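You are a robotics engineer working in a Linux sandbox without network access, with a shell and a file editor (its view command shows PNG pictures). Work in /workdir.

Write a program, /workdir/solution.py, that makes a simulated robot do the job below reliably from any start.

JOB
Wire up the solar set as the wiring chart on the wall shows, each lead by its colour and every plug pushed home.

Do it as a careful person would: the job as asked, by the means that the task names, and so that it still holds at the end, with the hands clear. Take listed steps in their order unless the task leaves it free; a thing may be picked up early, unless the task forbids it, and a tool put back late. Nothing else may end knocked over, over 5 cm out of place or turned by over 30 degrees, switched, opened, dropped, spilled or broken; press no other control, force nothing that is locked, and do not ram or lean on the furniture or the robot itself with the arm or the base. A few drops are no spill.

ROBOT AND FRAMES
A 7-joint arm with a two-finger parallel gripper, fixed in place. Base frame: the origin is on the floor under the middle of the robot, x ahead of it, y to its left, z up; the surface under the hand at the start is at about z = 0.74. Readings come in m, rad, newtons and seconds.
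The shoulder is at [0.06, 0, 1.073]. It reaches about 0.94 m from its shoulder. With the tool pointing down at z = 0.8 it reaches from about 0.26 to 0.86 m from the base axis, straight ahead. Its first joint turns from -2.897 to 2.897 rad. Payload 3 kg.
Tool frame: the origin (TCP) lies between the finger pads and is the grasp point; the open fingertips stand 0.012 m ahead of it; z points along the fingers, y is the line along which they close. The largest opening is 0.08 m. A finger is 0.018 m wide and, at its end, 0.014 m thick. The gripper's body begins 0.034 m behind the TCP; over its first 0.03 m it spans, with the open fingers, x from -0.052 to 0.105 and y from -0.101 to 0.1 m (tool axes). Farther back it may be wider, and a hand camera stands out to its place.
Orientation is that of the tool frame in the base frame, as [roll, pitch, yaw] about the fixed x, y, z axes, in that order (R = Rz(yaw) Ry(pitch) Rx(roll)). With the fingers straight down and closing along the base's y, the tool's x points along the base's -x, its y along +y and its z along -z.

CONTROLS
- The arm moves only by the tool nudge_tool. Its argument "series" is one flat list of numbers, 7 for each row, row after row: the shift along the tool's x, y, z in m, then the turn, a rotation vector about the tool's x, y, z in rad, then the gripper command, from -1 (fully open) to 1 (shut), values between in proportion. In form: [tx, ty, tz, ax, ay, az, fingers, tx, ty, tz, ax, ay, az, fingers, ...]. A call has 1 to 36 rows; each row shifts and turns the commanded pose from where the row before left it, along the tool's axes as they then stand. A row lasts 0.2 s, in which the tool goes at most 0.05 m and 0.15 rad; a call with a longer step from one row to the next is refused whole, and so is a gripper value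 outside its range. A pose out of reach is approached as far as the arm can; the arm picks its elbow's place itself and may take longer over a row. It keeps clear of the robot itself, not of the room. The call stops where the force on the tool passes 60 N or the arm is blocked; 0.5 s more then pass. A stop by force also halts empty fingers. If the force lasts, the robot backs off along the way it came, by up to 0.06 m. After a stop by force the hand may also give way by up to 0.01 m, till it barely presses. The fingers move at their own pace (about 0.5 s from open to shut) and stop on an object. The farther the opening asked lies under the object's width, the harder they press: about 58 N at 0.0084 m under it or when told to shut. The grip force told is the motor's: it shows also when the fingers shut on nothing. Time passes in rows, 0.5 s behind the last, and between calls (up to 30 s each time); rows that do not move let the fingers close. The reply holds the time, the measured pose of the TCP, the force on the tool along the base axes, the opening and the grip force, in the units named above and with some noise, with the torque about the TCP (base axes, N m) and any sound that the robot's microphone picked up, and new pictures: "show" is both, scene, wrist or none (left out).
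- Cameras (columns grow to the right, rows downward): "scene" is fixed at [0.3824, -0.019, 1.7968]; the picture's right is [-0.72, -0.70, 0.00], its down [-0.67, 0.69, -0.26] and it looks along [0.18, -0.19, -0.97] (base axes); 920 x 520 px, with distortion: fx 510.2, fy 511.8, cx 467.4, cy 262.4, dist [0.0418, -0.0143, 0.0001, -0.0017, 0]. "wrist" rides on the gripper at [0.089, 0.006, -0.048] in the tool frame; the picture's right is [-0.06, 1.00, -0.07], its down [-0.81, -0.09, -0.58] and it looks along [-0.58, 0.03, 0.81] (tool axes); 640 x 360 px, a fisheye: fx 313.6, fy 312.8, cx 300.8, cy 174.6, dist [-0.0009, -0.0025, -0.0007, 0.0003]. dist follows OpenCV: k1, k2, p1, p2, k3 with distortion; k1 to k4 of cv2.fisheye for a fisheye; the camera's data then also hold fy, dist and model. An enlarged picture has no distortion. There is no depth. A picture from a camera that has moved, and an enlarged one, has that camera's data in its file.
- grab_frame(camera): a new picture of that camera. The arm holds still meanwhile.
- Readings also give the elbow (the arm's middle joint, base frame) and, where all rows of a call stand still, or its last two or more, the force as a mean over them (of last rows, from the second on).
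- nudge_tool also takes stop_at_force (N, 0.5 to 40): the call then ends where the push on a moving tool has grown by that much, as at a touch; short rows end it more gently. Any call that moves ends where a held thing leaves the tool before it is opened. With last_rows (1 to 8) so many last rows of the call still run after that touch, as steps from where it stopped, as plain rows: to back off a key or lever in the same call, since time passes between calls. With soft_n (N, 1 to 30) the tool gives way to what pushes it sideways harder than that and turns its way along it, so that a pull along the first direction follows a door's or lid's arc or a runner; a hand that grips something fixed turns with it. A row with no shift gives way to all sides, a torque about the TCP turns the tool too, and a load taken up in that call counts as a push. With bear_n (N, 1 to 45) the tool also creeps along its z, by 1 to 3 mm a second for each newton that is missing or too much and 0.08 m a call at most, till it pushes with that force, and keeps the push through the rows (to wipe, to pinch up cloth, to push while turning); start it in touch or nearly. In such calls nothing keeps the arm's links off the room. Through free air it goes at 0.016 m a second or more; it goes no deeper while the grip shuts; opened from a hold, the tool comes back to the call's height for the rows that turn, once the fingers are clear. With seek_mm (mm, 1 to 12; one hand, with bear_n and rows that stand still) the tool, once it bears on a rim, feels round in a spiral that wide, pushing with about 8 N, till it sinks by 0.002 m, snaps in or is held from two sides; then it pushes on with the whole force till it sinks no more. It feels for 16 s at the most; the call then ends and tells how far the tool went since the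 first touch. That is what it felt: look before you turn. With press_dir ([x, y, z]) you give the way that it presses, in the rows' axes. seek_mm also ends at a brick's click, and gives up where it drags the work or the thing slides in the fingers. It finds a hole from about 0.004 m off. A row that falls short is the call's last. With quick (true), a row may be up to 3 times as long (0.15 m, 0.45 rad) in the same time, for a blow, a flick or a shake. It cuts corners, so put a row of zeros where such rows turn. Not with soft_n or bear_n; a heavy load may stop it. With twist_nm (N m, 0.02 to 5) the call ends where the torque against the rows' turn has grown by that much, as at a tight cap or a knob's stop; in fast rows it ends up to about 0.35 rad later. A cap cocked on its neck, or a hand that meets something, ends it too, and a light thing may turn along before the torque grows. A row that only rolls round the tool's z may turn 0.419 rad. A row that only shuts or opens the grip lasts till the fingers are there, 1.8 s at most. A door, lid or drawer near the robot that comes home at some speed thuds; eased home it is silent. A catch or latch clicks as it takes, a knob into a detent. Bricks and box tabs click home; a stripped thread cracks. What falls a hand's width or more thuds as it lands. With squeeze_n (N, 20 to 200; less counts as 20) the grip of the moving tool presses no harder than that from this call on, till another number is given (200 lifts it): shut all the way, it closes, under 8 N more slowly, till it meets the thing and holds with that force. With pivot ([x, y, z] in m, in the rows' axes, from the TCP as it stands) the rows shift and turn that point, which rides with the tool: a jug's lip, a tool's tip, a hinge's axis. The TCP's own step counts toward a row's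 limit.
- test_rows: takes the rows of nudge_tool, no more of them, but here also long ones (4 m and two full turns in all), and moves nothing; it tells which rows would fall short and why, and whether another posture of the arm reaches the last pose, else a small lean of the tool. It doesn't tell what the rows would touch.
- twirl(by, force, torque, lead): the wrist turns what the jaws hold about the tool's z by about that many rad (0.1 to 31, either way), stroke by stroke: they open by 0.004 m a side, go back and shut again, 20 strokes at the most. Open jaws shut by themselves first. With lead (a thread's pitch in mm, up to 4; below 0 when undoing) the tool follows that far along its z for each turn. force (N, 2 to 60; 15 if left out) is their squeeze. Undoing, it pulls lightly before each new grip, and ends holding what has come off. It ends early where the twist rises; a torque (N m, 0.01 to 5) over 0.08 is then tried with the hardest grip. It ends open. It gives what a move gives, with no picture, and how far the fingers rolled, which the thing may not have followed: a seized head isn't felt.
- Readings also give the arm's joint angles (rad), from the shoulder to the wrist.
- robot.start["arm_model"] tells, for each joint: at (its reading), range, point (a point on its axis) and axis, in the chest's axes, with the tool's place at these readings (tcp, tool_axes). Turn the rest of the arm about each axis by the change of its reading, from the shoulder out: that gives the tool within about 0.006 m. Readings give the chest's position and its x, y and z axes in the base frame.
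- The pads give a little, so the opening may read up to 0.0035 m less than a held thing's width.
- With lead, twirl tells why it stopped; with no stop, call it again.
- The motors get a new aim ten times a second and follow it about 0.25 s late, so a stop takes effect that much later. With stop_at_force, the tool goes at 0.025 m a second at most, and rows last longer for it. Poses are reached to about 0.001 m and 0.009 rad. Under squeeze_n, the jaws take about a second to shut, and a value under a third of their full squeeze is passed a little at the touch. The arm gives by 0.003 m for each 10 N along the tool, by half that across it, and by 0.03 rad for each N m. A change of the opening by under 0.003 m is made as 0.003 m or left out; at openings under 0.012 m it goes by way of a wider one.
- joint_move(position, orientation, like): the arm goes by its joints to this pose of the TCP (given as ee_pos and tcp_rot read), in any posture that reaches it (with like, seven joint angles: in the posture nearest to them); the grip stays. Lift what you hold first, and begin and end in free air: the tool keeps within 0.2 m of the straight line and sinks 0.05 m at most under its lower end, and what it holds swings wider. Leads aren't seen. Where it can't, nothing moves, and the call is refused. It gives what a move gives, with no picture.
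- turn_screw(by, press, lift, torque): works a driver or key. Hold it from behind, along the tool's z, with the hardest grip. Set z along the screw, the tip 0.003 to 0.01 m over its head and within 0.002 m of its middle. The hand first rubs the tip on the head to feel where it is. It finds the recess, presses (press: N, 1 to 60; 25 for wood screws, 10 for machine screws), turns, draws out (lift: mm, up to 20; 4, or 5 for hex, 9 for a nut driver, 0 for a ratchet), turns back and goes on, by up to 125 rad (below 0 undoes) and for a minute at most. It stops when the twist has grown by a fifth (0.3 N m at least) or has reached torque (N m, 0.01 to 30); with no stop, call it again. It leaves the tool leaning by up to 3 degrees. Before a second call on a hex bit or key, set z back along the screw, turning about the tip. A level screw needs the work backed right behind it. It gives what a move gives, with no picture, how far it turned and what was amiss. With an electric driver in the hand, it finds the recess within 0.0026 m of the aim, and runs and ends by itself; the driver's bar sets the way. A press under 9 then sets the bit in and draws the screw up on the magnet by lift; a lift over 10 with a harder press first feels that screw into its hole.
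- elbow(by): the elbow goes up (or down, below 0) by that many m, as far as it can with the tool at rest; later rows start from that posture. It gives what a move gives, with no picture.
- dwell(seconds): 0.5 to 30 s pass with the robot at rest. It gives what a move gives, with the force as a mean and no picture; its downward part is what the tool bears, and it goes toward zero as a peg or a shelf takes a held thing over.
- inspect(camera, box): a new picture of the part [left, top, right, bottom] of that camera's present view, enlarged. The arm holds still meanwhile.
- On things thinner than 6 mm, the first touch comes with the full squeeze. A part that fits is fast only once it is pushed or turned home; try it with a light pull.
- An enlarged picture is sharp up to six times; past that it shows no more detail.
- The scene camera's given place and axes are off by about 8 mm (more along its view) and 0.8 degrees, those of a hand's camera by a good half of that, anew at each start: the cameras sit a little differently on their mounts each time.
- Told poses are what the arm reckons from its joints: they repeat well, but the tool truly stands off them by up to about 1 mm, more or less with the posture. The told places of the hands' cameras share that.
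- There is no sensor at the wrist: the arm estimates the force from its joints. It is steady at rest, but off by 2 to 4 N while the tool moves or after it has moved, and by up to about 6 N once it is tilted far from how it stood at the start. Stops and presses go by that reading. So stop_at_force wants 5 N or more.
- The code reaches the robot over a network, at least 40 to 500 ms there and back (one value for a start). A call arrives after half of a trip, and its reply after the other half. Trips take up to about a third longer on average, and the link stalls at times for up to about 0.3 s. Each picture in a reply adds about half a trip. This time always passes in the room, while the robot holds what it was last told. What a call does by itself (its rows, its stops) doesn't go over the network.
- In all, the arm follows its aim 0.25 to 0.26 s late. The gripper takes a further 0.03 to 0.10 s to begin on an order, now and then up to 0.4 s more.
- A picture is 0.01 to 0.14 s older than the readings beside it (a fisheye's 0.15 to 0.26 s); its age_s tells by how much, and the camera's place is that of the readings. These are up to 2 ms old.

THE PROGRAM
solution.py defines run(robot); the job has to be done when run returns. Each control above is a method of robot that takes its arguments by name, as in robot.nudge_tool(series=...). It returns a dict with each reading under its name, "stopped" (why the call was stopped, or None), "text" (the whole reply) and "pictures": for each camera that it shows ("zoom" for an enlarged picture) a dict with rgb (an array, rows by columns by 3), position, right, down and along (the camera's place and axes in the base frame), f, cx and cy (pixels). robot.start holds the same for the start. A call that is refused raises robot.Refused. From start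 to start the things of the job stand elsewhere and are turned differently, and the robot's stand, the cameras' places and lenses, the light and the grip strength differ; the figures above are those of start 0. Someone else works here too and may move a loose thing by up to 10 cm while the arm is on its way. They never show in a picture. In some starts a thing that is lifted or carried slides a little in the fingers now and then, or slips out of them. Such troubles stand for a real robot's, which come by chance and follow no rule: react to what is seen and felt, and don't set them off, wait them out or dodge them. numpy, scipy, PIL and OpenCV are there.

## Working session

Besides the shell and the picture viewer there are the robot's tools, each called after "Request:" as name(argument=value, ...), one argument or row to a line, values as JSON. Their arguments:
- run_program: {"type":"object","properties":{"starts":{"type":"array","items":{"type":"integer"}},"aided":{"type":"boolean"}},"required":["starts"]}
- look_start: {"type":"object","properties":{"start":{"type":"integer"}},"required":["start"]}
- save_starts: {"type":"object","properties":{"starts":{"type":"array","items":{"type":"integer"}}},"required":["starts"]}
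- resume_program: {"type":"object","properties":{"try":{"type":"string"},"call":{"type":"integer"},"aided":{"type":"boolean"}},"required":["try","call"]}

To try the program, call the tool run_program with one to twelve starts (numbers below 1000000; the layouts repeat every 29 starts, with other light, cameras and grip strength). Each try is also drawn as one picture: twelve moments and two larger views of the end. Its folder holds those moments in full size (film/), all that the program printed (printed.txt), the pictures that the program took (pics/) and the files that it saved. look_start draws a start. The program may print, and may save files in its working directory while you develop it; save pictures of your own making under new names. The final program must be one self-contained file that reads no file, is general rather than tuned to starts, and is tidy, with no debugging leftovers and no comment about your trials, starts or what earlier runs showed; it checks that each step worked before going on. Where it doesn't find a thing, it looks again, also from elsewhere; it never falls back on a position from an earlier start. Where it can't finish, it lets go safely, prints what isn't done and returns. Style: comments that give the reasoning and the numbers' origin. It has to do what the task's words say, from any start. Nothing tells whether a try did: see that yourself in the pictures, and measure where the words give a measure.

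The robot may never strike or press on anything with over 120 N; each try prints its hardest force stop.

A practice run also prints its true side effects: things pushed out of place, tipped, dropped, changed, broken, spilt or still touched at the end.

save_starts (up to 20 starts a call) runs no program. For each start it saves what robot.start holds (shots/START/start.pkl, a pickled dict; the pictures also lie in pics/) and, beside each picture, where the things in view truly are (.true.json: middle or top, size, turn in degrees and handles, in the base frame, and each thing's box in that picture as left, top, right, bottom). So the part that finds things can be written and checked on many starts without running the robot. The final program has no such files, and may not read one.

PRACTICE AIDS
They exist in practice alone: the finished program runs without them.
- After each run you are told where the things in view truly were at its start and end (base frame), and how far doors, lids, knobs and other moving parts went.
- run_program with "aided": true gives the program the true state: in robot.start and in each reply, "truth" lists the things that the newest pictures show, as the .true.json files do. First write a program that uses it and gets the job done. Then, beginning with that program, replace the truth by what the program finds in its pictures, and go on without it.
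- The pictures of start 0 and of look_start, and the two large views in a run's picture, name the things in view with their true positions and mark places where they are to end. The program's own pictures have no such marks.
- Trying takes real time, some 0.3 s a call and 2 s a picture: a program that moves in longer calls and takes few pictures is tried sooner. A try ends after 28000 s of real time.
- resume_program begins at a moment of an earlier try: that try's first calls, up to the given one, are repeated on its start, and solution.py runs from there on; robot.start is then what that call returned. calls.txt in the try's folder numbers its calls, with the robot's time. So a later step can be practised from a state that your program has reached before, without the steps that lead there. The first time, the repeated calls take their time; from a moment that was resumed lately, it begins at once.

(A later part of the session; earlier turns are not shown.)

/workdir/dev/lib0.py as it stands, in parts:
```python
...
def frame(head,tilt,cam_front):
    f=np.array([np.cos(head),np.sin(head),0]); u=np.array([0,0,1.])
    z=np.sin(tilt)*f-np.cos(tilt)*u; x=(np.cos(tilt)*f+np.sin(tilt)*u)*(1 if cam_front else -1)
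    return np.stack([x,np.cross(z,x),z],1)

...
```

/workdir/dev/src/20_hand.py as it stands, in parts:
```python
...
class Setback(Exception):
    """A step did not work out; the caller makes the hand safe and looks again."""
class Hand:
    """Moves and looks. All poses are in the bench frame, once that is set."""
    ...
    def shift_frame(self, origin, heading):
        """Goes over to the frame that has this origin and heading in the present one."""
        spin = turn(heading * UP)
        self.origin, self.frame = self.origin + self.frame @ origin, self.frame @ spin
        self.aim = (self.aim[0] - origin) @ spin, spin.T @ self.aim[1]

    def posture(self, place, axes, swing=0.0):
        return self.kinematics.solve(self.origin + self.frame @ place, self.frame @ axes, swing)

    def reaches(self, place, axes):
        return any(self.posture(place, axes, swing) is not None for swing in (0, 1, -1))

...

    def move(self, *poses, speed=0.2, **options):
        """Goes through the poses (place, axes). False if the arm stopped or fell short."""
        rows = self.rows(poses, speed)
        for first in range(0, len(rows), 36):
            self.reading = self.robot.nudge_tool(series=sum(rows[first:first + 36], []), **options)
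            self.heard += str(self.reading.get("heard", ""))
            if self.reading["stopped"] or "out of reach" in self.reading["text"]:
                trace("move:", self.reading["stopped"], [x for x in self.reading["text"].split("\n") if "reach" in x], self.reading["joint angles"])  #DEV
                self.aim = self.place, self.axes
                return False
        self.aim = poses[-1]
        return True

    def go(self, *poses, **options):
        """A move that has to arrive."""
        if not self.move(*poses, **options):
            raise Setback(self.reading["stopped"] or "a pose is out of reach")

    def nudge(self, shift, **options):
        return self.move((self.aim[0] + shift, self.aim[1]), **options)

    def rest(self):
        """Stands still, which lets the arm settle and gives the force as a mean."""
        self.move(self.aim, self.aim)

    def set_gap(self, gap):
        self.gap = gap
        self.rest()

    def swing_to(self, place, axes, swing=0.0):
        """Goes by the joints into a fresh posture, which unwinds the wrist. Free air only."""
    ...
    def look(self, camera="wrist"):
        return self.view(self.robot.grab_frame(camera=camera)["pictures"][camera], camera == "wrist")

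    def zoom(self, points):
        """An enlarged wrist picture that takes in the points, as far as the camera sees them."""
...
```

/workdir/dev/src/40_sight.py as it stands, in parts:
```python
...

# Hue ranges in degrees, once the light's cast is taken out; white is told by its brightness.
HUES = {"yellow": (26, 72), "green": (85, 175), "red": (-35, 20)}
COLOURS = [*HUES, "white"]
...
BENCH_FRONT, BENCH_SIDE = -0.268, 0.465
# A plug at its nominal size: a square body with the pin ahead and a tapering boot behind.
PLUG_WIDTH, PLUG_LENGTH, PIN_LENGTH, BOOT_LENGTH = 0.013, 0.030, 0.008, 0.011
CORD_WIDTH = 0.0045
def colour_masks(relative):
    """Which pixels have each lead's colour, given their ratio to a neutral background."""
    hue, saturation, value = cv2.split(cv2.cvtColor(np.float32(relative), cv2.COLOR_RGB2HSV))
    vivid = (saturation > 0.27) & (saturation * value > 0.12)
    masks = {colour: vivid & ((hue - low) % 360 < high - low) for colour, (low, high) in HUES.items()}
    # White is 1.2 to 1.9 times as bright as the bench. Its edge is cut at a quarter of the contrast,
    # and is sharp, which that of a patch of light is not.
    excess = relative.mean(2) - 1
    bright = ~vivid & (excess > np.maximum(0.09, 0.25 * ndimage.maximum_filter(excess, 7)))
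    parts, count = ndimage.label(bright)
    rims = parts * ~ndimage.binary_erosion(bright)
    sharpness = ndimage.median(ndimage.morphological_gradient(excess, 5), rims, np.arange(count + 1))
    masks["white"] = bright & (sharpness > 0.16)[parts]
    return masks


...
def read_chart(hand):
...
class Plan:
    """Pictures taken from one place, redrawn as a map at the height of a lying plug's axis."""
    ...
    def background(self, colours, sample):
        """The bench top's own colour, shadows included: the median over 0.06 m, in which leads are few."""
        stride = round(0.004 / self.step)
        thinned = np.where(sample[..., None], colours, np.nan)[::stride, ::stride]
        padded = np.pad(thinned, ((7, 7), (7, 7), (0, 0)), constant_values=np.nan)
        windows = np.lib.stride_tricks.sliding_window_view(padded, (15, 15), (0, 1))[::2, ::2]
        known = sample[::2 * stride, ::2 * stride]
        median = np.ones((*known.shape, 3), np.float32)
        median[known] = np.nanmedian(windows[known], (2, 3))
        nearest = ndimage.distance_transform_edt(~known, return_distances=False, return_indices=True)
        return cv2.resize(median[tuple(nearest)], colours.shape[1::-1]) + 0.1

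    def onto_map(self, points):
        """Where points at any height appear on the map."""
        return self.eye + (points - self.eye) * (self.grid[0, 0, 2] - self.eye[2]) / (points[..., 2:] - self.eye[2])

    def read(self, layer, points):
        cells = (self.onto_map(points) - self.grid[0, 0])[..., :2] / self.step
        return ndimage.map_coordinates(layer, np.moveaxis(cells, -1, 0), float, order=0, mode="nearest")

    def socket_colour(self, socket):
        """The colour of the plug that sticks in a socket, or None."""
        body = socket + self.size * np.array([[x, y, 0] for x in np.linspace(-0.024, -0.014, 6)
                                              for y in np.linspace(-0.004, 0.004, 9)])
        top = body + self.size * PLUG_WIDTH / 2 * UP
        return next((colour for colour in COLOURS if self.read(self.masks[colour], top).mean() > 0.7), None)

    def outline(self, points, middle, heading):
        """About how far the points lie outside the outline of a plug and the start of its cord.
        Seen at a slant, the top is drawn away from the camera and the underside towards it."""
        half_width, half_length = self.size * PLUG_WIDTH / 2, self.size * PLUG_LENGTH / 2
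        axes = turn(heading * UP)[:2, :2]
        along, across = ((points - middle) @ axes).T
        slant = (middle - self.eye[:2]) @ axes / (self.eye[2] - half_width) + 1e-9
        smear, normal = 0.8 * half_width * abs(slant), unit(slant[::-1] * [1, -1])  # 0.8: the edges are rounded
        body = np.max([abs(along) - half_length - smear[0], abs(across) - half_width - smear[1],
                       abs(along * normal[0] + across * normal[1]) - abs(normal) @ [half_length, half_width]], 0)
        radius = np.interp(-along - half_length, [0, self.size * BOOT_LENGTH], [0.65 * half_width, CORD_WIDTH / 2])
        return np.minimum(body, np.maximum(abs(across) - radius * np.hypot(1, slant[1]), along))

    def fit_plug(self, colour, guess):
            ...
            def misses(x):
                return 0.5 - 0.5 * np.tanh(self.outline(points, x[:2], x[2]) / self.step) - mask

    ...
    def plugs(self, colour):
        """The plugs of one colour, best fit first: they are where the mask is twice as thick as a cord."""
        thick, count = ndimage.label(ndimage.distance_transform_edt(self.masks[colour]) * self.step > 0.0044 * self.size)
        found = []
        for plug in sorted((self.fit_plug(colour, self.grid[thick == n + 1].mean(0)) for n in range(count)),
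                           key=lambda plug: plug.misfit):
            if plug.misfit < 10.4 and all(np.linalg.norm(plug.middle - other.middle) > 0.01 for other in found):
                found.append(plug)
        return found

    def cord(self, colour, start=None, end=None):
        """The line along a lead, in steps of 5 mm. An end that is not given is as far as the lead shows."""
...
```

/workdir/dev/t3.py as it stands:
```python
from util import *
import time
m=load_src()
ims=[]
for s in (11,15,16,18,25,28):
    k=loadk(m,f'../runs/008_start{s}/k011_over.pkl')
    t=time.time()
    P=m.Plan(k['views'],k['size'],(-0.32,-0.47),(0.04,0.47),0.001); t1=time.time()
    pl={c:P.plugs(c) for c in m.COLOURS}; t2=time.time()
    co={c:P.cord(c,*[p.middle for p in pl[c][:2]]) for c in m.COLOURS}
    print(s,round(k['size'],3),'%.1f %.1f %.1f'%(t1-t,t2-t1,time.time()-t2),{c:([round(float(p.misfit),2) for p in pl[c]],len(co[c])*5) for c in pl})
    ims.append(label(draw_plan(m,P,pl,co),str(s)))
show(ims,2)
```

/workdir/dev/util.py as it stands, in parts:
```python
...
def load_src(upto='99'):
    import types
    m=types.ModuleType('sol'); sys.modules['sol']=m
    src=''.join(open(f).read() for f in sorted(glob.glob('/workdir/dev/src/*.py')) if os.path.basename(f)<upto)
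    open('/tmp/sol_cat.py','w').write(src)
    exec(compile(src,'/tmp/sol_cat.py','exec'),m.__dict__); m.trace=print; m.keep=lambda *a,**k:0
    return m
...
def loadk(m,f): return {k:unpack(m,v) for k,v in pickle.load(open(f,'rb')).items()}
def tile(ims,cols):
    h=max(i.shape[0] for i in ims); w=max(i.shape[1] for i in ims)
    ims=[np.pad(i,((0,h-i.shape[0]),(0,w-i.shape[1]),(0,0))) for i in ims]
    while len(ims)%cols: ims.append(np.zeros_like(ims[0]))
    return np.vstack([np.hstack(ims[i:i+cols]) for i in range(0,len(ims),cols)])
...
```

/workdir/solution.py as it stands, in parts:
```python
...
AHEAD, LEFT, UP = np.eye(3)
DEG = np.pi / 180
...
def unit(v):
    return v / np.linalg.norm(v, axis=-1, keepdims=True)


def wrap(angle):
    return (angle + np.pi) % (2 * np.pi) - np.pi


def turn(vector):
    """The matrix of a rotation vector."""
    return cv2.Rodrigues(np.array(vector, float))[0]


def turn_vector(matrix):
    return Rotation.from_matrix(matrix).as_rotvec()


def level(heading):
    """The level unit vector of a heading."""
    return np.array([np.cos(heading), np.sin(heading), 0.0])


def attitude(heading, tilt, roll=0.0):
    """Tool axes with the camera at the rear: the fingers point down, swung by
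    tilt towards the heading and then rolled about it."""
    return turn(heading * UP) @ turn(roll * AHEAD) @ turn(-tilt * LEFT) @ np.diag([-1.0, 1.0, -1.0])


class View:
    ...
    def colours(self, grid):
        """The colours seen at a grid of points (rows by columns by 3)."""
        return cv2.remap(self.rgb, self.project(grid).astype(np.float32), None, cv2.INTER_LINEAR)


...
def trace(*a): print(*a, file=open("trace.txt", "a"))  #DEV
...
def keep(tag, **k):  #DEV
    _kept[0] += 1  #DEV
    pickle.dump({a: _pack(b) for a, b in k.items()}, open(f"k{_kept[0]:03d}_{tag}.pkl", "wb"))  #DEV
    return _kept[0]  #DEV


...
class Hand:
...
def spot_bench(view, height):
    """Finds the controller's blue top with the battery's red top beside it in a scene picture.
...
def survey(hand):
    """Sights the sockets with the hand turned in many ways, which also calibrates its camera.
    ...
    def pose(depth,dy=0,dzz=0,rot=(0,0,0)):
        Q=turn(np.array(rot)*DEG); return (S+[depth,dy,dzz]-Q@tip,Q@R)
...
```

View /workdir/tmp/m.jpg

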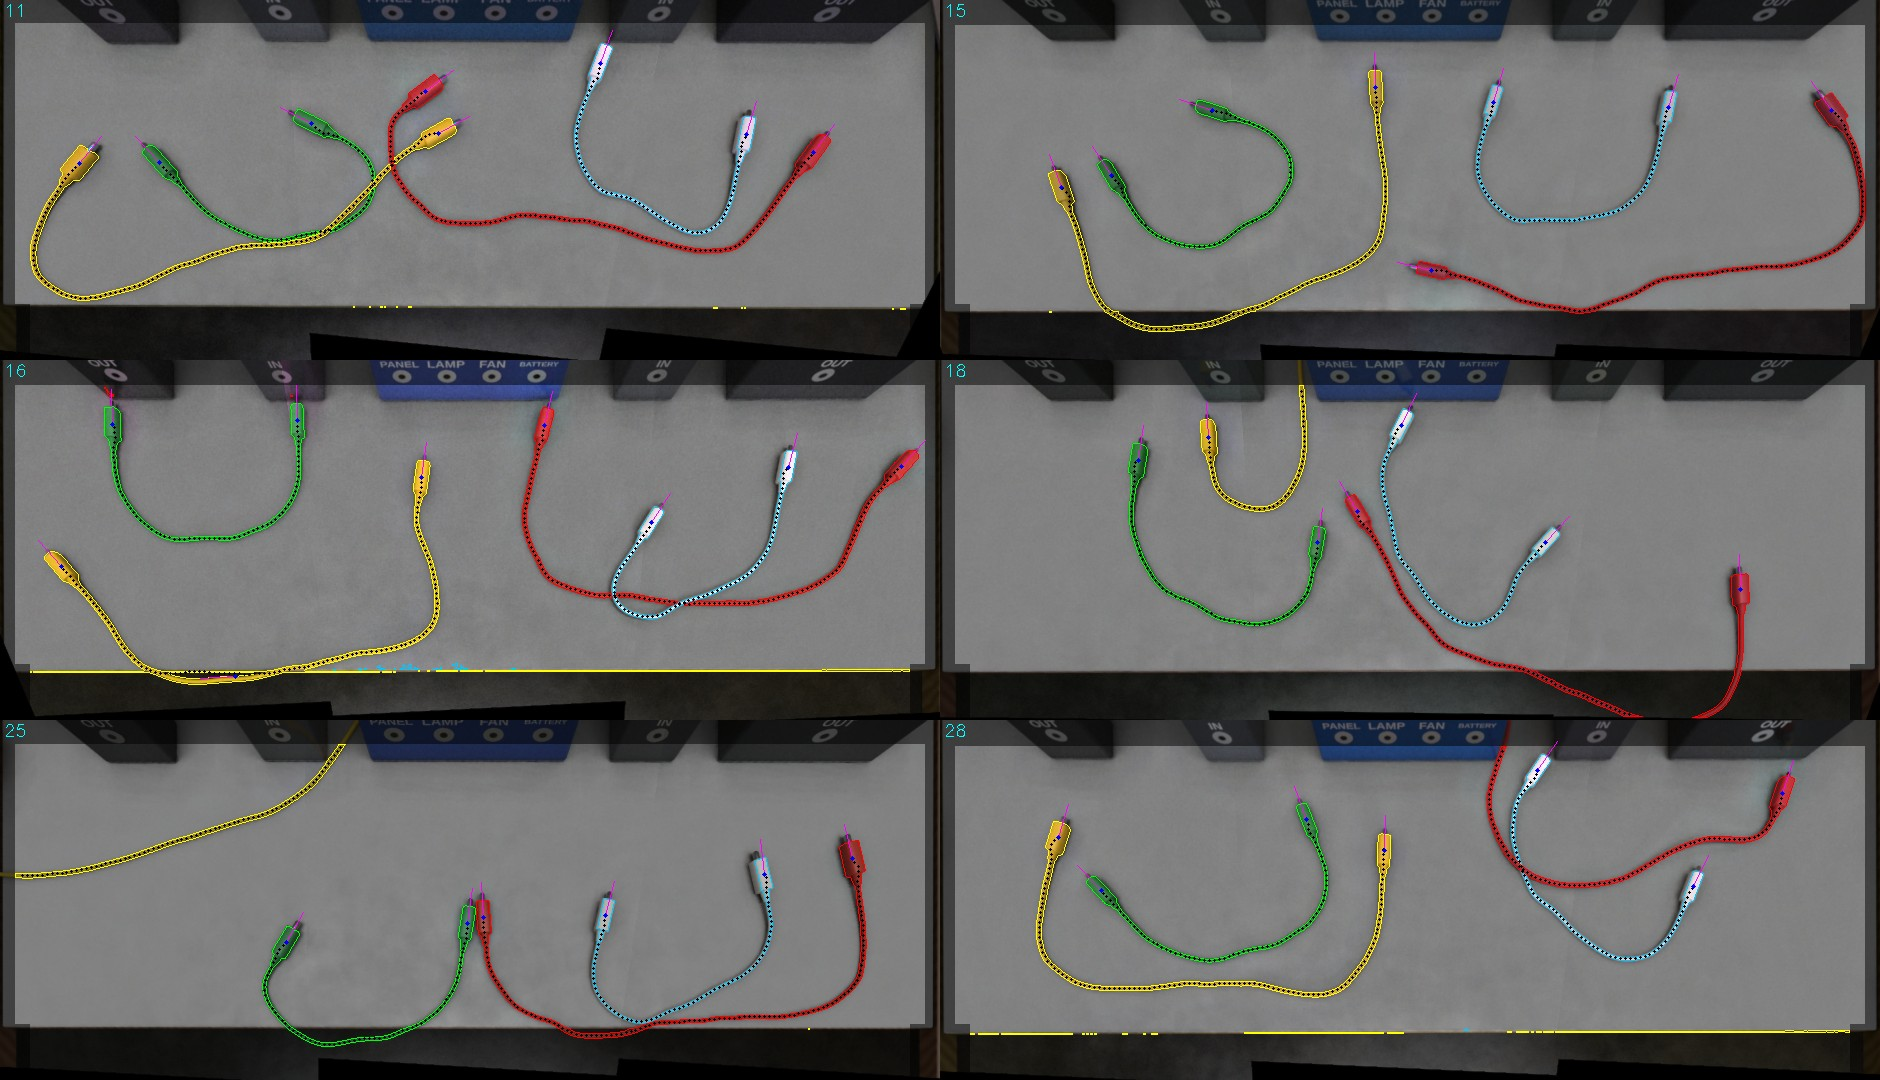

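```bash
cd /workdir/dev && python3 - <<'E'
s=open('src/40_sight.py').read()
def rep(a,b):
    global s
    assert a in s,a
    s=s.replace(a,b)
rep('''# Hue ranges in degrees, once the light's cast is taken out; white is told by its brightness.
HUES = {"yellow": (26, 72), "green": (85, 175), "red": (-35, 20)}''','''# Range of hue (degrees) and least saturation, once the light's cast is taken out.
HUES = {"yellow": (28, 72, 0.46), "green": (85, 175, 0.26), "red": (-35, 20, 0.38)}''')
rep('''    vivid = (saturation > 0.27) & (saturation * value > 0.12)
    masks = {colour: vivid & ((hue - low) % 360 < high - low) for colour, (low, high) in HUES.items()}''','''    masks = {colour: ((hue - low) % 360 < high - low) & (saturation * np.minimum(2.2 * value, 1) > least)
             for colour, (low, high, least) in HUES.items()}''')
rep("bright = ~vivid & ","bright = (saturation < 0.28) & ")
rep("0.013, 0.030, 0.008, 0.011","0.0125, 0.0305, 0.008, 0.011")
rep('''    sharpness = ndimage.median(ndimage.morphological_gradient(excess, 5), rims, np.arange(count + 1))
    masks["white"] = bright & (sharpness > 0.16)[parts]''','''    sharpness = ndimage.median(ndimage.morphological_gradient(np.maximum(excess, -0.02), 5), rims, np.arange(count + 1))
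    masks["white"] = bright & (sharpness > 0.15)[parts]''')
rep('''        thinned = np.where(sample[..., None], colours, np.nan)[::stride, ::stride]
''','''        tint = colours / (np.median(colours[sample], 0) + 1)
        sample = sample & (tint.min(2) > 0.8 * tint.max(2))
        thinned = np.where(sample[..., None], colours, np.nan)[::stride, ::stride]
''')
rep('''    def outline(self, points, middle, heading):''','''    def outline(self, colour, points, middle, heading):''')
rep('''        along, across = ((points - middle) @ axes).T
        slant = (middle - self.eye[:2]) @ axes / (self.eye[2] - half_width) + 1e-9
        smear, normal = 0.8 * half_width * abs(slant), unit(slant[::-1] * [1, -1])  # 0.8: the edges are rounded
''','''        slant = (middle - self.eye[:2]) @ axes / (self.eye[2] - half_width) + 1e-9
        # The rounded edges cut a fifth off that, and a white plug's flanks are as dim as the bench.
        top, bottom = half_width * np.array([0.8, 0.4 if colour == "white" else -0.8])
        along, across = ((points - middle) @ axes - slant * (top + bottom) / 2).T
        smear, normal = abs(slant) * (top - bottom) / 2, unit(slant[::-1] * [1, -1])
''')
rep("self.outline(points, x[:2], x[2])","self.outline(colour, points, x[:2], x[2])")
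rep("plug.misfit < 10.4","plug.misfit < 0.4")
rep("> 0.0044 * self.size","> 0.004")
open('src/40_sight.py','w').write(s)
E
python3 t3.py
cat > src/50_room.py <<'E'


# ---------------------------------------------------------------- room for the hand

def box_points(x, y, z):
    """Points at most 12 mm apart on the faces of a box, given by its three ranges."""
    ticks = [np.linspace(low, high, int(np.ceil(abs(high - low) / 0.012)) + 1) for low, high in (x, y, z)]
    points = np.array(list(itertools.product(*ticks)))
    return points[((points == points[0]) | (points == points[-1])).any(1)]


OPEN = 0.024  # the opening for all grips: 5 mm to spare on either side of a plug
# The hand in tool axes: fingers, body, the block on its front, camera, flange and wrist.
HULL = np.concatenate([box_points(*box) for box in (
    ((-0.009, 0.009), (-0.026, 0.026), (-0.01, 0.012)), ((-0.01, 0.01), (-0.039, 0.039), (-0.034, -0.012)),
    ((-0.022, 0.022), (-0.104, 0.104), (-0.06, -0.034)), ((-0.03, 0.03), (-0.104, 0.104), (-0.11, -0.06)),
    ((-0.052, -0.03), (-0.018, 0.018), (-0.082, -0.046)), ((0.07, 0.105), (-0.018, 0.018), (-0.085, -0.05)),
    ((-0.044, 0.044), (-0.09, 0.044), (-0.155, -0.11)), ((-0.06, 0.06), (-0.06, 0.06), (-0.3, -0.155)))])

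# The devices at their nominal size, as boxes standing on the bench: the sockets that they are
# centred on, then front, back, half width and top.
DEVICES = [([0], 0, 0.04, 0.034, 0.067), ([0], 0.05, 0.17, 0.095, 0.26), ([1], 0, 0.062, 0.031, 0.135),
           ([3, 4], 0, 0.07, 0.094, 0.112), ([6], 0, 0.062, 0.031, 0.067), ([6], 0.004, 0.06, 0.051, 0.175),
           ([7], -0.001, 0.07, 0.078, 0.102)]


class Room:
    """What the hand has to keep clear of, as boxes in the bench frame."""

    def __init__(self, sockets, size, filled):
        boxes = [([0.16, -1, -1], [1, 1, 1])]  # the wall
        # Other people's things stand on the tables to either side.
        boxes += [([-0.4, BENCH_SIDE + 0.02, -1], [1, 1, 0.32]), ([-0.4, -1, -1], [1, -BENCH_SIDE - 0.015, 0.32])]
        for numbers, *shape in DEVICES:
            front, back, half_width, top = size * np.array(shape)
            y = sockets[numbers, 1].mean()
            boxes.append(([front, y - half_width, -1], [back, y + half_width, top]))
        # A plug in its socket counts with the first centimetre of its cord; the rest gives way.
        boxes += [(sockets[n] - [0.052, 0.007, 1], sockets[n] + [0, 0.007, 0.005]) for n in filled]
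        self.low, self.high = np.array(boxes).transpose(1, 0, 2)[:, :, None]

    def clearance(self, place, axes):
        points = place + HULL @ axes.T
        return np.maximum(self.low - points, points - self.high).max(2).min()

    def allows(self, *poses, spare=0.004):
        """Whether the hand stays clear in the poses and on the straight ways between them."""
        for (place, axes), (goal, goal_axes) in zip(poses, poses[1:]):
            spin = turn_vector(axes.T @ goal_axes)
            count = int(np.linalg.norm(goal - place) / 0.02 + np.linalg.norm(spin) / 0.2) + 1
            for share in np.arange(count) / count:
                if self.clearance(place + share * (goal - place), axes @ turn(share * spin)) < spare:
                    return False
        return self.clearance(*poses[-1]) >= spare
E
cat > src/60_job.py <<'E'


# ---------------------------------------------------------------- the job

# At this tilt the block on the hand's front stays behind the plug's face and the camera above the bench.
TILT = 28 * DEG
GRIP_BACK = 0.029  # from the plug's face back to the TCP
GRIP_HEIGHT = 0.0165  # of the TCP, with the fingertips 1.5 mm above the bench
CARRY_HEIGHT = 0.08  # a carried plug passes over those in their sockets
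TRAVEL_HEIGHT = 0.3  # the hand passes over all devices
LOOK_DOWN = attitude(0, -15 * DEG)  # brings the bench under the camera into its picture
SNAG_FORCE = 12  # three times the force estimate's error in motion


def at_height(pose, height):
    return np.r_[pose[0][:2], height], pose[1]


class Job:
    """Looks, does one step and looks again, so that whatever slipped or was moved is seen anew."""

    def __init__(self, hand):
        self.hand = hand
        self.find_bench()
        self.sockets, self.size = survey(hand)
        self.wiring = read_chart(hand)
        trace("sockets", self.sockets.T * 1000, self.wiring, "frame", hand.origin, hand.frame[:2, 0])  #DEV
        self.home = set()  # sockets whose plug was pushed home and has stayed there
        self.filled = {}  # socket: colour of the plug seen in it
        self.loose = {}  # colour: the plugs seen lying
        self.failures = []  # (colour, place) of grips that came to nothing
        self.plan = self.room = None

    def find_bench(self):
        hand = self.hand
        view = hand.view(hand.robot.start["pictures"]["scene"], on_wrist=False)
        hand.go(at_height(hand.aim, max(hand.place[2], 1.14)))  # 0.4 m above the work
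        for aside in (0, 0.25, -0.5, 0):  # the arm may hide the bench from the scene camera
            score, origin, heading = spot_bench(view, 0.74)
            if score > 1.2:
                hand.shift_frame(origin, heading)
                return self.withdraw()
            hand.nudge(aside * LEFT)
            view = hand.look("scene")
        raise Setback("the solar set was not found")

    def withdraw(self, aside=0.0):
        """Takes the empty hand straight up, and on to where it overlooks the bench."""
        hand = self.hand
        lookout = np.array([-0.25, aside, 0.42]), LOOK_DOWN
        if hand.place[2] < 0.36:
            hand.move(at_height(hand.aim, max(hand.place[2], 0.12)), speed=0.08)
            hand.move(at_height(hand.aim, 0.2), (np.array([-0.2, 0.7 * hand.place[1], 0.38]), hand.aim[1]))
        if hand.place[2] < 0.36 or not hand.swing_to(*lookout):
            hand.move(lookout)
        hand.rest()

    # ------------------------------------------------------------ looking

    def overlook(self, aside):
        self.withdraw(aside)
        views = [self.hand.zoom(np.array([[-0.34, y, 0], [0.03, y, 0], [-0.2, y + 0.18, 0], [-0.2, y - 0.18, 0]]))
                 for y in (0.31, 0, -0.31)]
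        self.plan = Plan(views, self.size, (-0.35, -BENCH_SIDE), (0.04, BENCH_SIDE), 0.001)
        self.filled = {n: colour for n, socket in enumerate(self.sockets) if (colour := self.plan.socket_colour(socket))}
        self.home &= set(self.filled)
        self.loose = {colour: self.plan.plugs(colour)[:len(self.open_sockets(colour))] for colour in COLOURS}
        self.room = Room(self.sockets, self.size, self.filled)
        n = keep("over", views=views, size=self.size, S=self.sockets, home=self.home, failures=self.failures, origin=self.hand.origin, frame=self.hand.frame)  #DEV
        trace(f"\n== k{n} t={self.hand.reading['time_s']:.0f}", self.filled, self.home, {c: [(*(p.middle[:2] * 1000).round().tolist(), round(p.heading / DEG), round(float(p.misfit), 2)) for p in v] for c, v in self.loose.items() if v})  #DEV

    def open_sockets(self, colour):
        return [n for n in self.wiring[colour] if n not in self.filled]

    def close_up(self, spot):
        """A fine map round a spot, from as nearly overhead as the wall allows."""
        hand = self.hand
        hand.go((np.array([min(spot[0] + 0.07, -0.08), np.clip(spot[1], -0.33, 0.33), TRAVEL_HEIGHT]), attitude(0, -8 * DEG)))
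        hand.rest()
        view = hand.zoom(spot + 0.06 * np.array([AHEAD, -AHEAD, LEFT, -LEFT]))
        keep("close", view=view, size=self.size, spot=spot)  #DEV
        return Plan([view], self.size, spot - 0.06, spot + 0.06, 0.0005)

    # ------------------------------------------------------------ planning

    def failed_at(self, colour, place):
        return sum(c == colour and np.linalg.norm((p - place)[:2]) < 0.015 for c, p in self.failures)

    def fingers_fit(self, plan, colour, pose):
        """Whether the open fingers come down on bare bench, with no other lead between them."""
        place, axes = pose
        tip = np.r_[(place + 0.01 * axes[:, 2])[:2], CORD_WIDTH]
        along, across = np.mgrid[-0.012:0.0121:0.002, -0.027:0.0271:0.0015]
        points = tip + along[..., None] * np.cross(axes[:, 1], UP) + across[..., None] * axes[:, 1]
        return not any(plan.read(mask, points[abs(across) > OPEN / 2 + 0.002] if other == colour else points).any()
                       for other, mask in plan.masks.items())

    def grip_on(self, plug):
        face = plug.middle + self.size * PLUG_LENGTH / 2 * level(plug.heading)
        return at_height((face - GRIP_BACK * level(plug.heading), attitude(plug.heading, TILT)), GRIP_HEIGHT)

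    def home_pose(self, number, roll, back=0.0, grip_height=GRIP_HEIGHT):
        """The hand's pose with its plug so far back from home, rolled about the round pin."""
        above = turn(roll * AHEAD) @ UP * (grip_height - self.size * PLUG_WIDTH / 2)
        return self.sockets[number] + above - (GRIP_BACK + back) * AHEAD, attitude(0, TILT, roll)

    def roll_for(self, number):
        """The least roll with which the arm can push into a socket."""
        for roll in np.array([0, -12, 12, -24, 24]) * DEG:
            if self.hand.reaches(*self.home_pose(number, roll, -0.02)):
                return roll
        return 0.0

    def route(self, plug, number):
        """Clear poses from the grip on a plug to just before a socket, or None."""
        grip = self.grip_on(plug)
        if not self.room.allows(grip) or not self.hand.reaches(*grip):
            return None
        roll = self.roll_for(number)
        # On a long way the lead is dragged along, which is done well away from the other plugs.
        far = abs(plug.middle[1] - self.sockets[number, 1]) > 0.15
        for back in (0.13, 0.17) if far else (0.05, 0.1, 0.15):
            poses = [grip, at_height(grip, CARRY_HEIGHT), at_height(self.home_pose(number, roll, back), CARRY_HEIGHT),
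                     self.home_pose(number, roll, 0.02)]
            if self.room.allows(*poses):
                return poses
        return None

    def pairings(self, colour):
        """Which loose plug goes where: left to left, so that the lead is not twisted."""
        plugs, numbers = self.loose[colour], self.open_sockets(colour)
        return list(zip(sorted(plugs, key=lambda plug: -plug.middle[1]), numbers)) if len(plugs) == len(numbers) else []

    def cost(self, colour, plug, number):
        """Short ways and second plugs come first, and sockets that have other plugs lying before them last."""
        socket = self.sockets[number]
        covered = sum(other is not plug and abs(other.middle[1] - socket[1]) < 0.04 and other.middle[0] > -0.13
                      for plugs in self.loose.values() for other in plugs)
        way = max(abs(other.middle[1] - self.sockets[n, 1]) for other, n in self.pairings(colour))
        return (way + 0.25 * covered + 0.2 * len(self.open_sockets(colour)) - 0.1 * abs(socket[1])
                + 0.05 * sum(c == colour for c, _ in self.failures))

    def free_space(self, colour, points):
        """How far the points are from the other leads, up to the 0.04 m that a grip needs."""
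        others = np.any([mask for other, mask in self.plan.masks.items() if other != colour], 0)
        return np.minimum(self.plan.read(ndimage.distance_transform_edt(~others), points) * self.plan.step, 0.04)

    def tug_route(self, colour, plug):
        """Poses that draw a plug into the open by its cord, or None. With no plug given it is the
        end that runs out of sight. The cord is taken as near to that end as there is room."""
        anchors = [self.sockets[n] - 0.04 * AHEAD for n, seen in self.filled.items() if seen == colour]
        others = [self.plan.onto_map(a) for a in anchors] + [p.middle for p in self.loose[colour] if p is not plug]
        line = self.plan.cord(colour, others[0] if others else None, plug.middle if plug else None)
        if line is None:
            return None
        line = line[::-1]
        goals = np.array([[x, y, line[0, 2]] for x in np.arange(-0.245, -0.09, 0.02) for y in np.arange(-0.36, 0.37, 0.02)])
        for index in range(1, len(line) - 3, 2):
            spot, length = line[index], 0.005 * index
            if spot[0] < BENCH_FRONT + 0.004 or self.failed_at(colour, spot) or any(
                    np.linalg.norm(spot - anchor) < 0.09 for anchor in anchors):
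                continue
            outward = np.arctan2(*(line[max(index - 2, 0)] - line[index + 2])[1::-1])
            # A short end is stiff enough to be turned towards the devices; a long one trails behind.
            stiff = plug is not None and length < 0.07
            pointing = np.tile(AHEAD, (len(goals), 1)) if stiff else unit(line[0] - goals)
            ends = goals + length * pointing
            drawn = np.linalg.norm(ends - line[0], axis=1) if stiff else np.linalg.norm(goals - line[0], axis=1) - length
            merit = (3 * self.free_space(colour, ends) + 0.03 * pointing[:, 0] + 2 * np.minimum(drawn, 0.04 if plug else 0.15)
                     - 2 * np.maximum(abs(ends[:, 0] + 0.16) - 0.05, 0) - 2 * np.maximum(abs(ends[:, 1]) - 0.33, 0)
                     - 0.5 * np.linalg.norm(goals - spot, axis=1) - 0.2 * (goals - spot) @ level(outward))
            allowed = drawn > 0.02
            for anchor in anchors:
                allowed &= np.linalg.norm(goals - anchor, axis=1) < 0.005 * (len(line) - index) - 0.04
            for skew, tilt in itertools.product(np.array([0, 180, 25, -25, 205, 155]) * DEG, (10 * DEG, TILT)):
                grip = np.r_[spot[:2], GRIP_HEIGHT] - 0.004 * level(outward + skew), attitude(outward + skew, tilt)
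                if abs(wrap(outward + skew)) > 125 * DEG or not (
                        self.fingers_fit(self.plan, colour, grip) and self.room.allows(grip, spare=0.007)
                        and self.hand.reaches(*grip)):
                    continue
                for n in [n for n in np.argsort(-merit) if allowed[n]][:6]:
                    swing = np.clip(wrap(np.arctan2(*pointing[n, 1::-1]) - outward), -100 * DEG, 100 * DEG)
                    goal = goals[n], attitude(np.clip(wrap(outward + skew) + swing, -110 * DEG, 110 * DEG), tilt)
                    poses = [grip, at_height(grip, 0.04), at_height(goal, 0.04), at_height(goal, GRIP_HEIGHT + 0.002)]
                    if self.room.allows(*poses) and self.hand.reaches(*poses[-1]):
                        trace("tug", colour, "end", line[0], "length", length, "spot", spot, "goal", goals[n], np.array([outward, skew, tilt, swing]) / DEG)  #DEV
                        return poses
        return None

    def next_step(self):
        """The best thing to do now, as (colour, place, action), or None."""
        for number, colour in self.filled.items():
            if number not in self.home and self.failed_at(colour, self.sockets[number]) < 3:
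                return colour, self.sockets[number], lambda: self.push_again(colour, number)
        # Ends that are out of sight are fetched first, while there is most room.
        for colour in COLOURS:
            if len(self.loose[colour]) < len(self.open_sockets(colour)) and (poses := self.tug_route(colour, None)):
                return colour, poses[0][0], lambda: self.tug(poses)
        choices = sorted(((colour, *pair) for colour in COLOURS for pair in self.pairings(colour)),
                         key=lambda choice: self.cost(*choice))
        for colour, plug, number in choices:
            if (not self.failed_at(colour, plug.middle) and self.fingers_fit(self.plan, colour, self.grip_on(plug))
                    and self.route(plug, number)):
                return colour, plug.middle, lambda: self.plug_in(colour, plug, number)
        for colour, plug, _ in choices:
            if poses := self.tug_route(colour, plug):
                return colour, poses[0][0], lambda: self.tug(poses)
        return None

    # ------------------------------------------------------------ acting

    def come_down(self, poses):
        """Brings the open hand to just above the first pose, in a posture that gets through all of them."""
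        hand = self.hand
        hand.gap = OPEN
        place, axes = poses[0]
        above = [at_height(poses[0], height) for height in (0.24, 0.1, 0.045)]
        perch = np.array([-0.2, 0.7 * place[1], 0.38]), axes
        for swing in (None, 0, 1, -1):
            if swing is not None:
                trace("swing", swing)  #DEV
                hand.move((perch[0], hand.aim[1]))
                hand.swing_to(*perch, swing)
            if self.room.allows(hand.aim, *above) and hand.can_follow(*above, *poses):
                hand.go(*above[:2], speed=0.15)
                return hand.go(above[2], speed=0.05)
        raise Setback("the arm cannot follow the way")

    def tug(self, poses):
        hand = self.hand
        self.come_down(poses)
        # A cord is thin, so the fingertips feel for the bench before they shut.
        hand.move(at_height(poses[0], 0.008), speed=0.012, stop_at_force=6)
        hand.nudge(0.001 * UP)
        hand.set_gap(0)
        trace("tug grip", hand.place, hand.opening)  #DEV
        if hand.opening < 0.0005:
            raise Setback("the cord was missed")
        hand.go(*poses[1:3], stop_at_force=SNAG_FORCE)
        self.let_go()

    def plug_in(self, colour, plug, number):
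        hand = self.hand
        trace("plug_in", colour, plug, "->", number)  #DEV
        plan = self.close_up(plug.middle)
        plugs = [seen for seen in plan.plugs(colour) if np.linalg.norm(seen.middle - plug.middle) < 0.025]
        poses = plugs and self.fingers_fit(plan, colour, self.grip_on(plugs[0])) and self.route(plugs[0], number)
        trace("  close", plugs)  #DEV
        if not poses:
            raise Setback("seen from close by, the plug cannot be taken")
        roll = self.roll_for(number)
        self.come_down([*poses, self.home_pose(number, roll, -0.01)])
        hand.go(poses[0], speed=0.02, stop_at_force=7)
        hand.set_gap(0)
        grip_height = hand.place[2]
        trace("  grip", (hand.place - poses[0][0]) * 1000, hand.opening, hand.opening - self.size * PLUG_WIDTH, "roll", roll / DEG, hand.reading["joint angles"])  #DEV
        self.check_grip()
        self.held()  #DEV
        hand.go(*poses[1:3], self.home_pose(number, roll, 0.02, grip_height), stop_at_force=SNAG_FORCE)
        self.check_grip()
        hand.settle()
        self.held()  #DEV
        self.push_home(colour, number, self.home_pose(number, roll, 0, grip_height))

    def held(self):  #DEV
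        hand = self.hand  #DEV
        keep("held", view=hand.zoom(hand.place + np.array([[0, .025, .015], [0, -.025, -.035]]) @ attitude(0, TILT) @ hand.axes.T), place=hand.place, axes=hand.axes, size=self.size)  #DEV

    def check_grip(self):
        if abs(self.hand.opening + 0.001 - self.size * PLUG_WIDTH) > 0.002:  # the pads give by 1 mm
            raise Setback("the fingers do not hold the plug's body")

    def push_home(self, colour, number, home):
        """Pushes the held plug in till it is heard to snap home, and lets go."""
        hand = self.hand
        hand.heard = ""
        for force in (14, 20, 28):
            hand.nudge((home[0][0] - hand.place[0] + 0.005 + force / 2000) * AHEAD, speed=0.006, stop_at_force=force)
            trace("  push", force, (hand.place - home[0]) * 1000, hand.force, hand.heard, hand.reading["stopped"], hand.opening)  #DEV
            if "snap" not in hand.heard and home[0][0] - hand.place[0] > 0.005 and force == 14:
                hand.seek(AHEAD, force)
                trace("  seek", (hand.place - home[0]) * 1000, hand.force, hand.heard)  #DEV
            if "snap" in hand.heard:
                self.home.add(number)
                return hand.set_gap(OPEN)
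        hand.nudge(-0.025 * AHEAD, speed=0.02)
        spots = np.array([[x, home[0][1] + y, 0.05] for x in (-0.11, -0.14, -0.17) for y in (0, 0.03, -0.03)])
        spot = spots[self.free_space(colour, spots * [1, 1, 0] + 0.01 * AHEAD).argmax()]
        hand.move((spot, attitude(0, TILT)), stop_at_force=SNAG_FORCE)
        raise Setback("the plug did not go home")

    def push_again(self, colour, number):
        home = self.home_pose(number, self.roll_for(number))
        raise Setback("todo")

    def let_go(self):
        """Sets down whatever is held."""
        hand = self.hand
        if hand.gap == 0 and hand.opening > 0.0005:
            while not self.room.allows(at_height(hand.aim, GRIP_HEIGHT), spare=0) and hand.place[0] > -0.2:
                if not hand.nudge(-0.02 * AHEAD, stop_at_force=SNAG_FORCE):
                    break
            hand.move(at_height(hand.aim, GRIP_HEIGHT), speed=0.02, stop_at_force=6)
        hand.set_gap(OPEN)

    def work(self):
        idle = 0
        for _ in range(22):
            self.overlook(aside=(0, 0.15, -0.15)[idle % 3])
            if len(self.home) == len(self.sockets):
                return
            step = self.next_step()
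            idle = 0 if step else idle + 1
            if idle == 3:
                return
            if step:
                colour, place, action = step
                try:
                    action()
                except Setback as setback:
                    trace("  SETBACK", setback, self.hand.place, self.hand.force, self.hand.opening)  #DEV
                    self.failures.append((colour, place))
                    self.let_go()
                trace("  heard", self.hand.heard)  #DEV
        self.overlook(0)


def run(robot):
    job = Job(Hand(robot))
    job.work()
    print("home", len(job.home), "fails", len(job.failures))
E
python3 - <<'E'
s=open('/workdir/dev/src/20_hand.py').read()
s=s.replace('''    def move(self, *poses''','''    def can_follow(self, *poses):
        """Whether the arm gets through the poses from its present posture."""
        series = []
        for (place, axes), (goal, goal_axes) in zip((self.aim, *poses), poses):
            series += [*((goal - place) @ axes), *turn_vector(axes.T @ goal_axes), 0]
        verdict = self.robot.test_rows(series=[float(v) for v in series])["text"]
        if "fall short" in verdict: trace("test_rows:", verdict[:400], self.reading["joint angles"])  #DEV
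        return "fall short" not in verdict

    def move(self, *poses''')
s=s.replace('''    def set_gap(self''','''    def settle(self):
        """Takes out the error, up to a few mm, with which the arm has reached its aim."""
        self.rest()
        aim = self.aim
        if self.nudge(aim[0] - self.place):
            self.aim = aim

    def seek(self, direction, force):
        """Bears on a rim with the held part and feels round for the hole."""
        self.reading = self.robot.nudge_tool(series=[0, 0, 0, 0, 0, 0, 1] * 2, bear_n=force, seek_mm=6,
                                             press_dir=(direction @ self.aim[1]).tolist())
        self.heard += str(self.reading.get("heard", ""))
        self.aim = self.place, self.axes

    def set_gap(self''')
open('/workdir/dev/src/20_hand.py','w').write(s)
E
cat > build.sh <<'E'
cd /workdir/dev && cat src/*.py > ../solution.py && python3 -m py_compile ../solution.py && wc -l ../solution.py
E
sh build.sh
cat > t6.py <<'E'
from util import *
import time,types
m=load_src(); print(len(m.HULL))
def mkjob(k,s):
    st=pickle.load(open(f'../shots/{s%29}/start.pkl','rb'))
    h=m.Hand(types.SimpleNamespace(start=st)); h.origin,h.frame=k['origin'],k['frame']
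    j=object.__new__(m.Job); j.hand=h; j.sockets=k['S']; j.size=k['size']; j.wiring={'yellow': [0, 2], 'green': [4, 6], 'red': [5, 7], 'white': [1, 3]}
    j.home=k.get('home',set()); j.failures=k.get('failures',[]); j.withdraw=lambda a:0
    it=iter(k['views']); h.zoom=lambda p:next(it)
    j.overlook(0); return j
if __name__=='__main__':
  for s in (11,15,16,18,25,28):
    j=mkjob(loadk(m,f'../runs/008_start{s}/k011_over.pkl'),s)
    t=time.time(); print(j.next_step()[:2],time.time()-t, [round(j.roll_for(n)/m.DEG) for n in range(8)])
    print([(c[0],n,j.fingers_fit(j.plan,c,j.grip_on(p)),bool(j.route(p,n))) for c in m.COLOURS for p,n in j.pairings(c)])
E
python3 t6.py
```

```text
11 1.079 0.4 0.7 0.0 {'yellow': ([0.1, 0.11], 585), 'green': ([0.11, 0.11], 365), 'red': ([0.1, 0.11], 590), 'white': ([0.07, 0.11], 365)}
15 0.974 0.4 0.5 0.0 {'yellow': ([0.07, 0.12], 590), 'green': ([0.1, 0.12], 360), 'red': ([0.07, 0.1], 585), 'white': ([0.08, 0.14], 360)}
16 0.951 0.4 0.5 0.0 {'yellow': ([0.08, 0.09], 585), 'green': ([0.09, 0.11], 360), 'red': ([0.09, 0.09], 585), 'white': ([0.07, 0.09], 355)}
18 0.965 0.4 0.5 0.0 {'yellow': ([0.09], 245), 'green': ([0.07, 0.09], 355), 'red': ([0.06, 0.08], 370), 'white': ([0.06, 0.07], 360)}
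25 1.043 0.4 0.3 0.0 {'yellow': ([], 360), 'green': ([0.06, 0.12], 355), 'red': ([0.07, 0.11], 585), 'white': ([0.14, 0.21], 360)}
28 0.928 0.4 0.4 0.0 {'yellow': ([0.07, 0.09], 585), 'green': ([0.06, 0.09], 355), 'red': ([0.1], 435), 'white': ([0.07, 0.09], 355)}
1007 ../solution.py
1992

== k0 t=0 {} set() {'yellow': [(-94.0, 31.0, -60, 0.1), (-124.0, 391.0, -39, 0.11)], 'green': [(-84.0, 158.0, 63, 0.1), (-123.0, 310.0, 43, 0.11)], 'red': [(-52.0, 44.0, -53, 0.1), (-113.0, -344.0, -36, 0.11)], 'white': [(-24.0, -130.0, -21, 0.07), (-96.0, -275.0, -13, 0.11)]}
('red', array([-0.1131, -0.344 ,  0.0067])) 0.017536640167236328 [0, 0, 0, 0, 0, 0, 0, 0]
[('y', 0, True, False), ('y', 2, True, True), ('g', 4, True, True), ('g', 6, True, False), ('r', 5, True, False), ('r', 7, True, True), ('w', 1, True, False), ('w', 3, True, True)]

== k0 t=0 {} set() {'yellow': [(-48.0, 34.0, 3, 0.07), (-148.0, 348.0, 20, 0.13)], 'green': [(-71.0, 197.0, 71, 0.1), (-136.0, 298.0, 32, 0.12)], 'red': [(-231.0, -22.0, 77, 0.07), (-71.0, -422.0, 35, 0.1)], 'white': [(-63.0, -84.0, -17, 0.08), (-69.0, -258.0, -14, 0.14)]}
('yellow', array([-0.1484,  0.3485,  0.0061])) 0.017650365829467773 [0, 0, 0, 0, 0, 0, 0, 0]
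[('y', 0, True, True), ('y', 2, True, True), ('g', 4, True, True), ('g', 6, True, False), ('r', 5, True, True), ('r', 7, True, False), ('w', 1, True, True), ('w', 3, True, True)]

== k0 t=0 {} set() {'yellow': [(-78.0, 48.0, -9, 0.08), (-168.0, 408.0, 42, 0.09)], 'green': [(-21.0, 172.0, 2, 0.09), (-24.0, 357.0, 2, 0.11)], 'red': [(-26.0, -75.0, -13, 0.09), (-67.0, -433.0, -43, 0.09)], 'white': [(-123.0, -181.0, -32, 0.07), (-68.0, -317.0, -14, 0.09)]}
('yellow', array([-0.078 ,  0.0478,  0.0059])) 0.013643980026245117 [0, 0, 0, 0, 0, 0, 0, 0]
[('y', 0, True, True), ('y', 2, True, True), ('g', 4, True, True), ('g', 6, True, True), ('r', 5, True, True), ('r', 7, True, False), ('w', 1, True, True), ('w', 3, True, True)]

== k0 t=0 {} set() {'yellow': [(-38.0, 201.0, 5, 0.09)], 'green': [(-143.0, 92.0, -10, 0.08), (-61.0, 272.0, -9, 0.09)], 'red': [(-112.0, 52.0, 31, 0.06), (-190.0, -331.0, 3, 0.08)], 'white': [(-27.0, 8.0, -26, 0.06), (-143.0, -136.0, -42, 0.07)]}
tug yellow end [0.0084 0.1077 0.006 ] length 0.045 spot [-0.0365  0.1052  0.006 ] goal [-0.185  0.16   0.006] [  1.1119   0.      28.     -16.2368]
('yellow', array([-0.0405,  0.1051,  0.0165])) 0.11115264892578125 [0, 0, 0, 0, 0, 0, 0, 0]
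[('g', 4, True, True), ('g', 6, True, True), ('r', 5, False, True), ('r', 7, True, True), ('w', 1, True, False), ('w', 3, True, True)]

== k0 t=0 {} set() {'green': [(-164.0, 3.0, -9, 0.06), (-183.0, 184.0, -31, 0.12)], 'red': [(-158.0, -14.0, 5, 0.07), (-99.0, -383.0, 12, 0.11)], 'white': [(-156.0, -135.0, -14, 0.14), (-116.0, -292.0, 9, 0.21)]}
tug yellow end [-0.1168  0.4478  0.0065] length 0.005 spot [-0.117   0.4428  0.0065] goal [-0.205   0.32    0.0065] [ 93.3231   0.      28.     -37.9299]
('yellow', array([-0.1168,  0.4389,  0.0165])) 0.03532576560974121 [0, 0, 0, 0, 0, 0, 0, 0]
[('g', 4, True, True), ('g', 6, False, True), ('r', 5, False, True), ('r', 7, True, False), ('w', 1, True, True), ('w', 3, True, True)]

== k0 t=0 {} set() {'yellow': [(-91.0, 26.0, -3, 0.07), (-79.0, 352.0, -16, 0.09)], 'green': [(-60.0, 103.0, 21, 0.06), (-131.0, 308.0, 43, 0.09)], 'red': [(-34.0, -373.0, -19, 0.1)], 'white': [(-12.0, -128.0, -34, 0.07), (-127.0, -282.0, -23, 0.09)]}
tug red end [ 0.0077 -0.0924  0.0058] length 0.17500000000000002 spot [-0.1252 -0.1555  0.0058] goal [-0.245  -0.3     0.0058] [ 84.6829  25.      10.     -45.2753]
('red', array([-0.1239, -0.1592,  0.0165])) 0.22814440727233887 [0, 0, 0, 0, 0, 0, 0, 0]
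[('y', 0, True, True), ('y', 2, True, True), ('g', 4, True, True), ('g', 6, True, True), ('w', 1, True, False), ('w', 3, True, True)]
```

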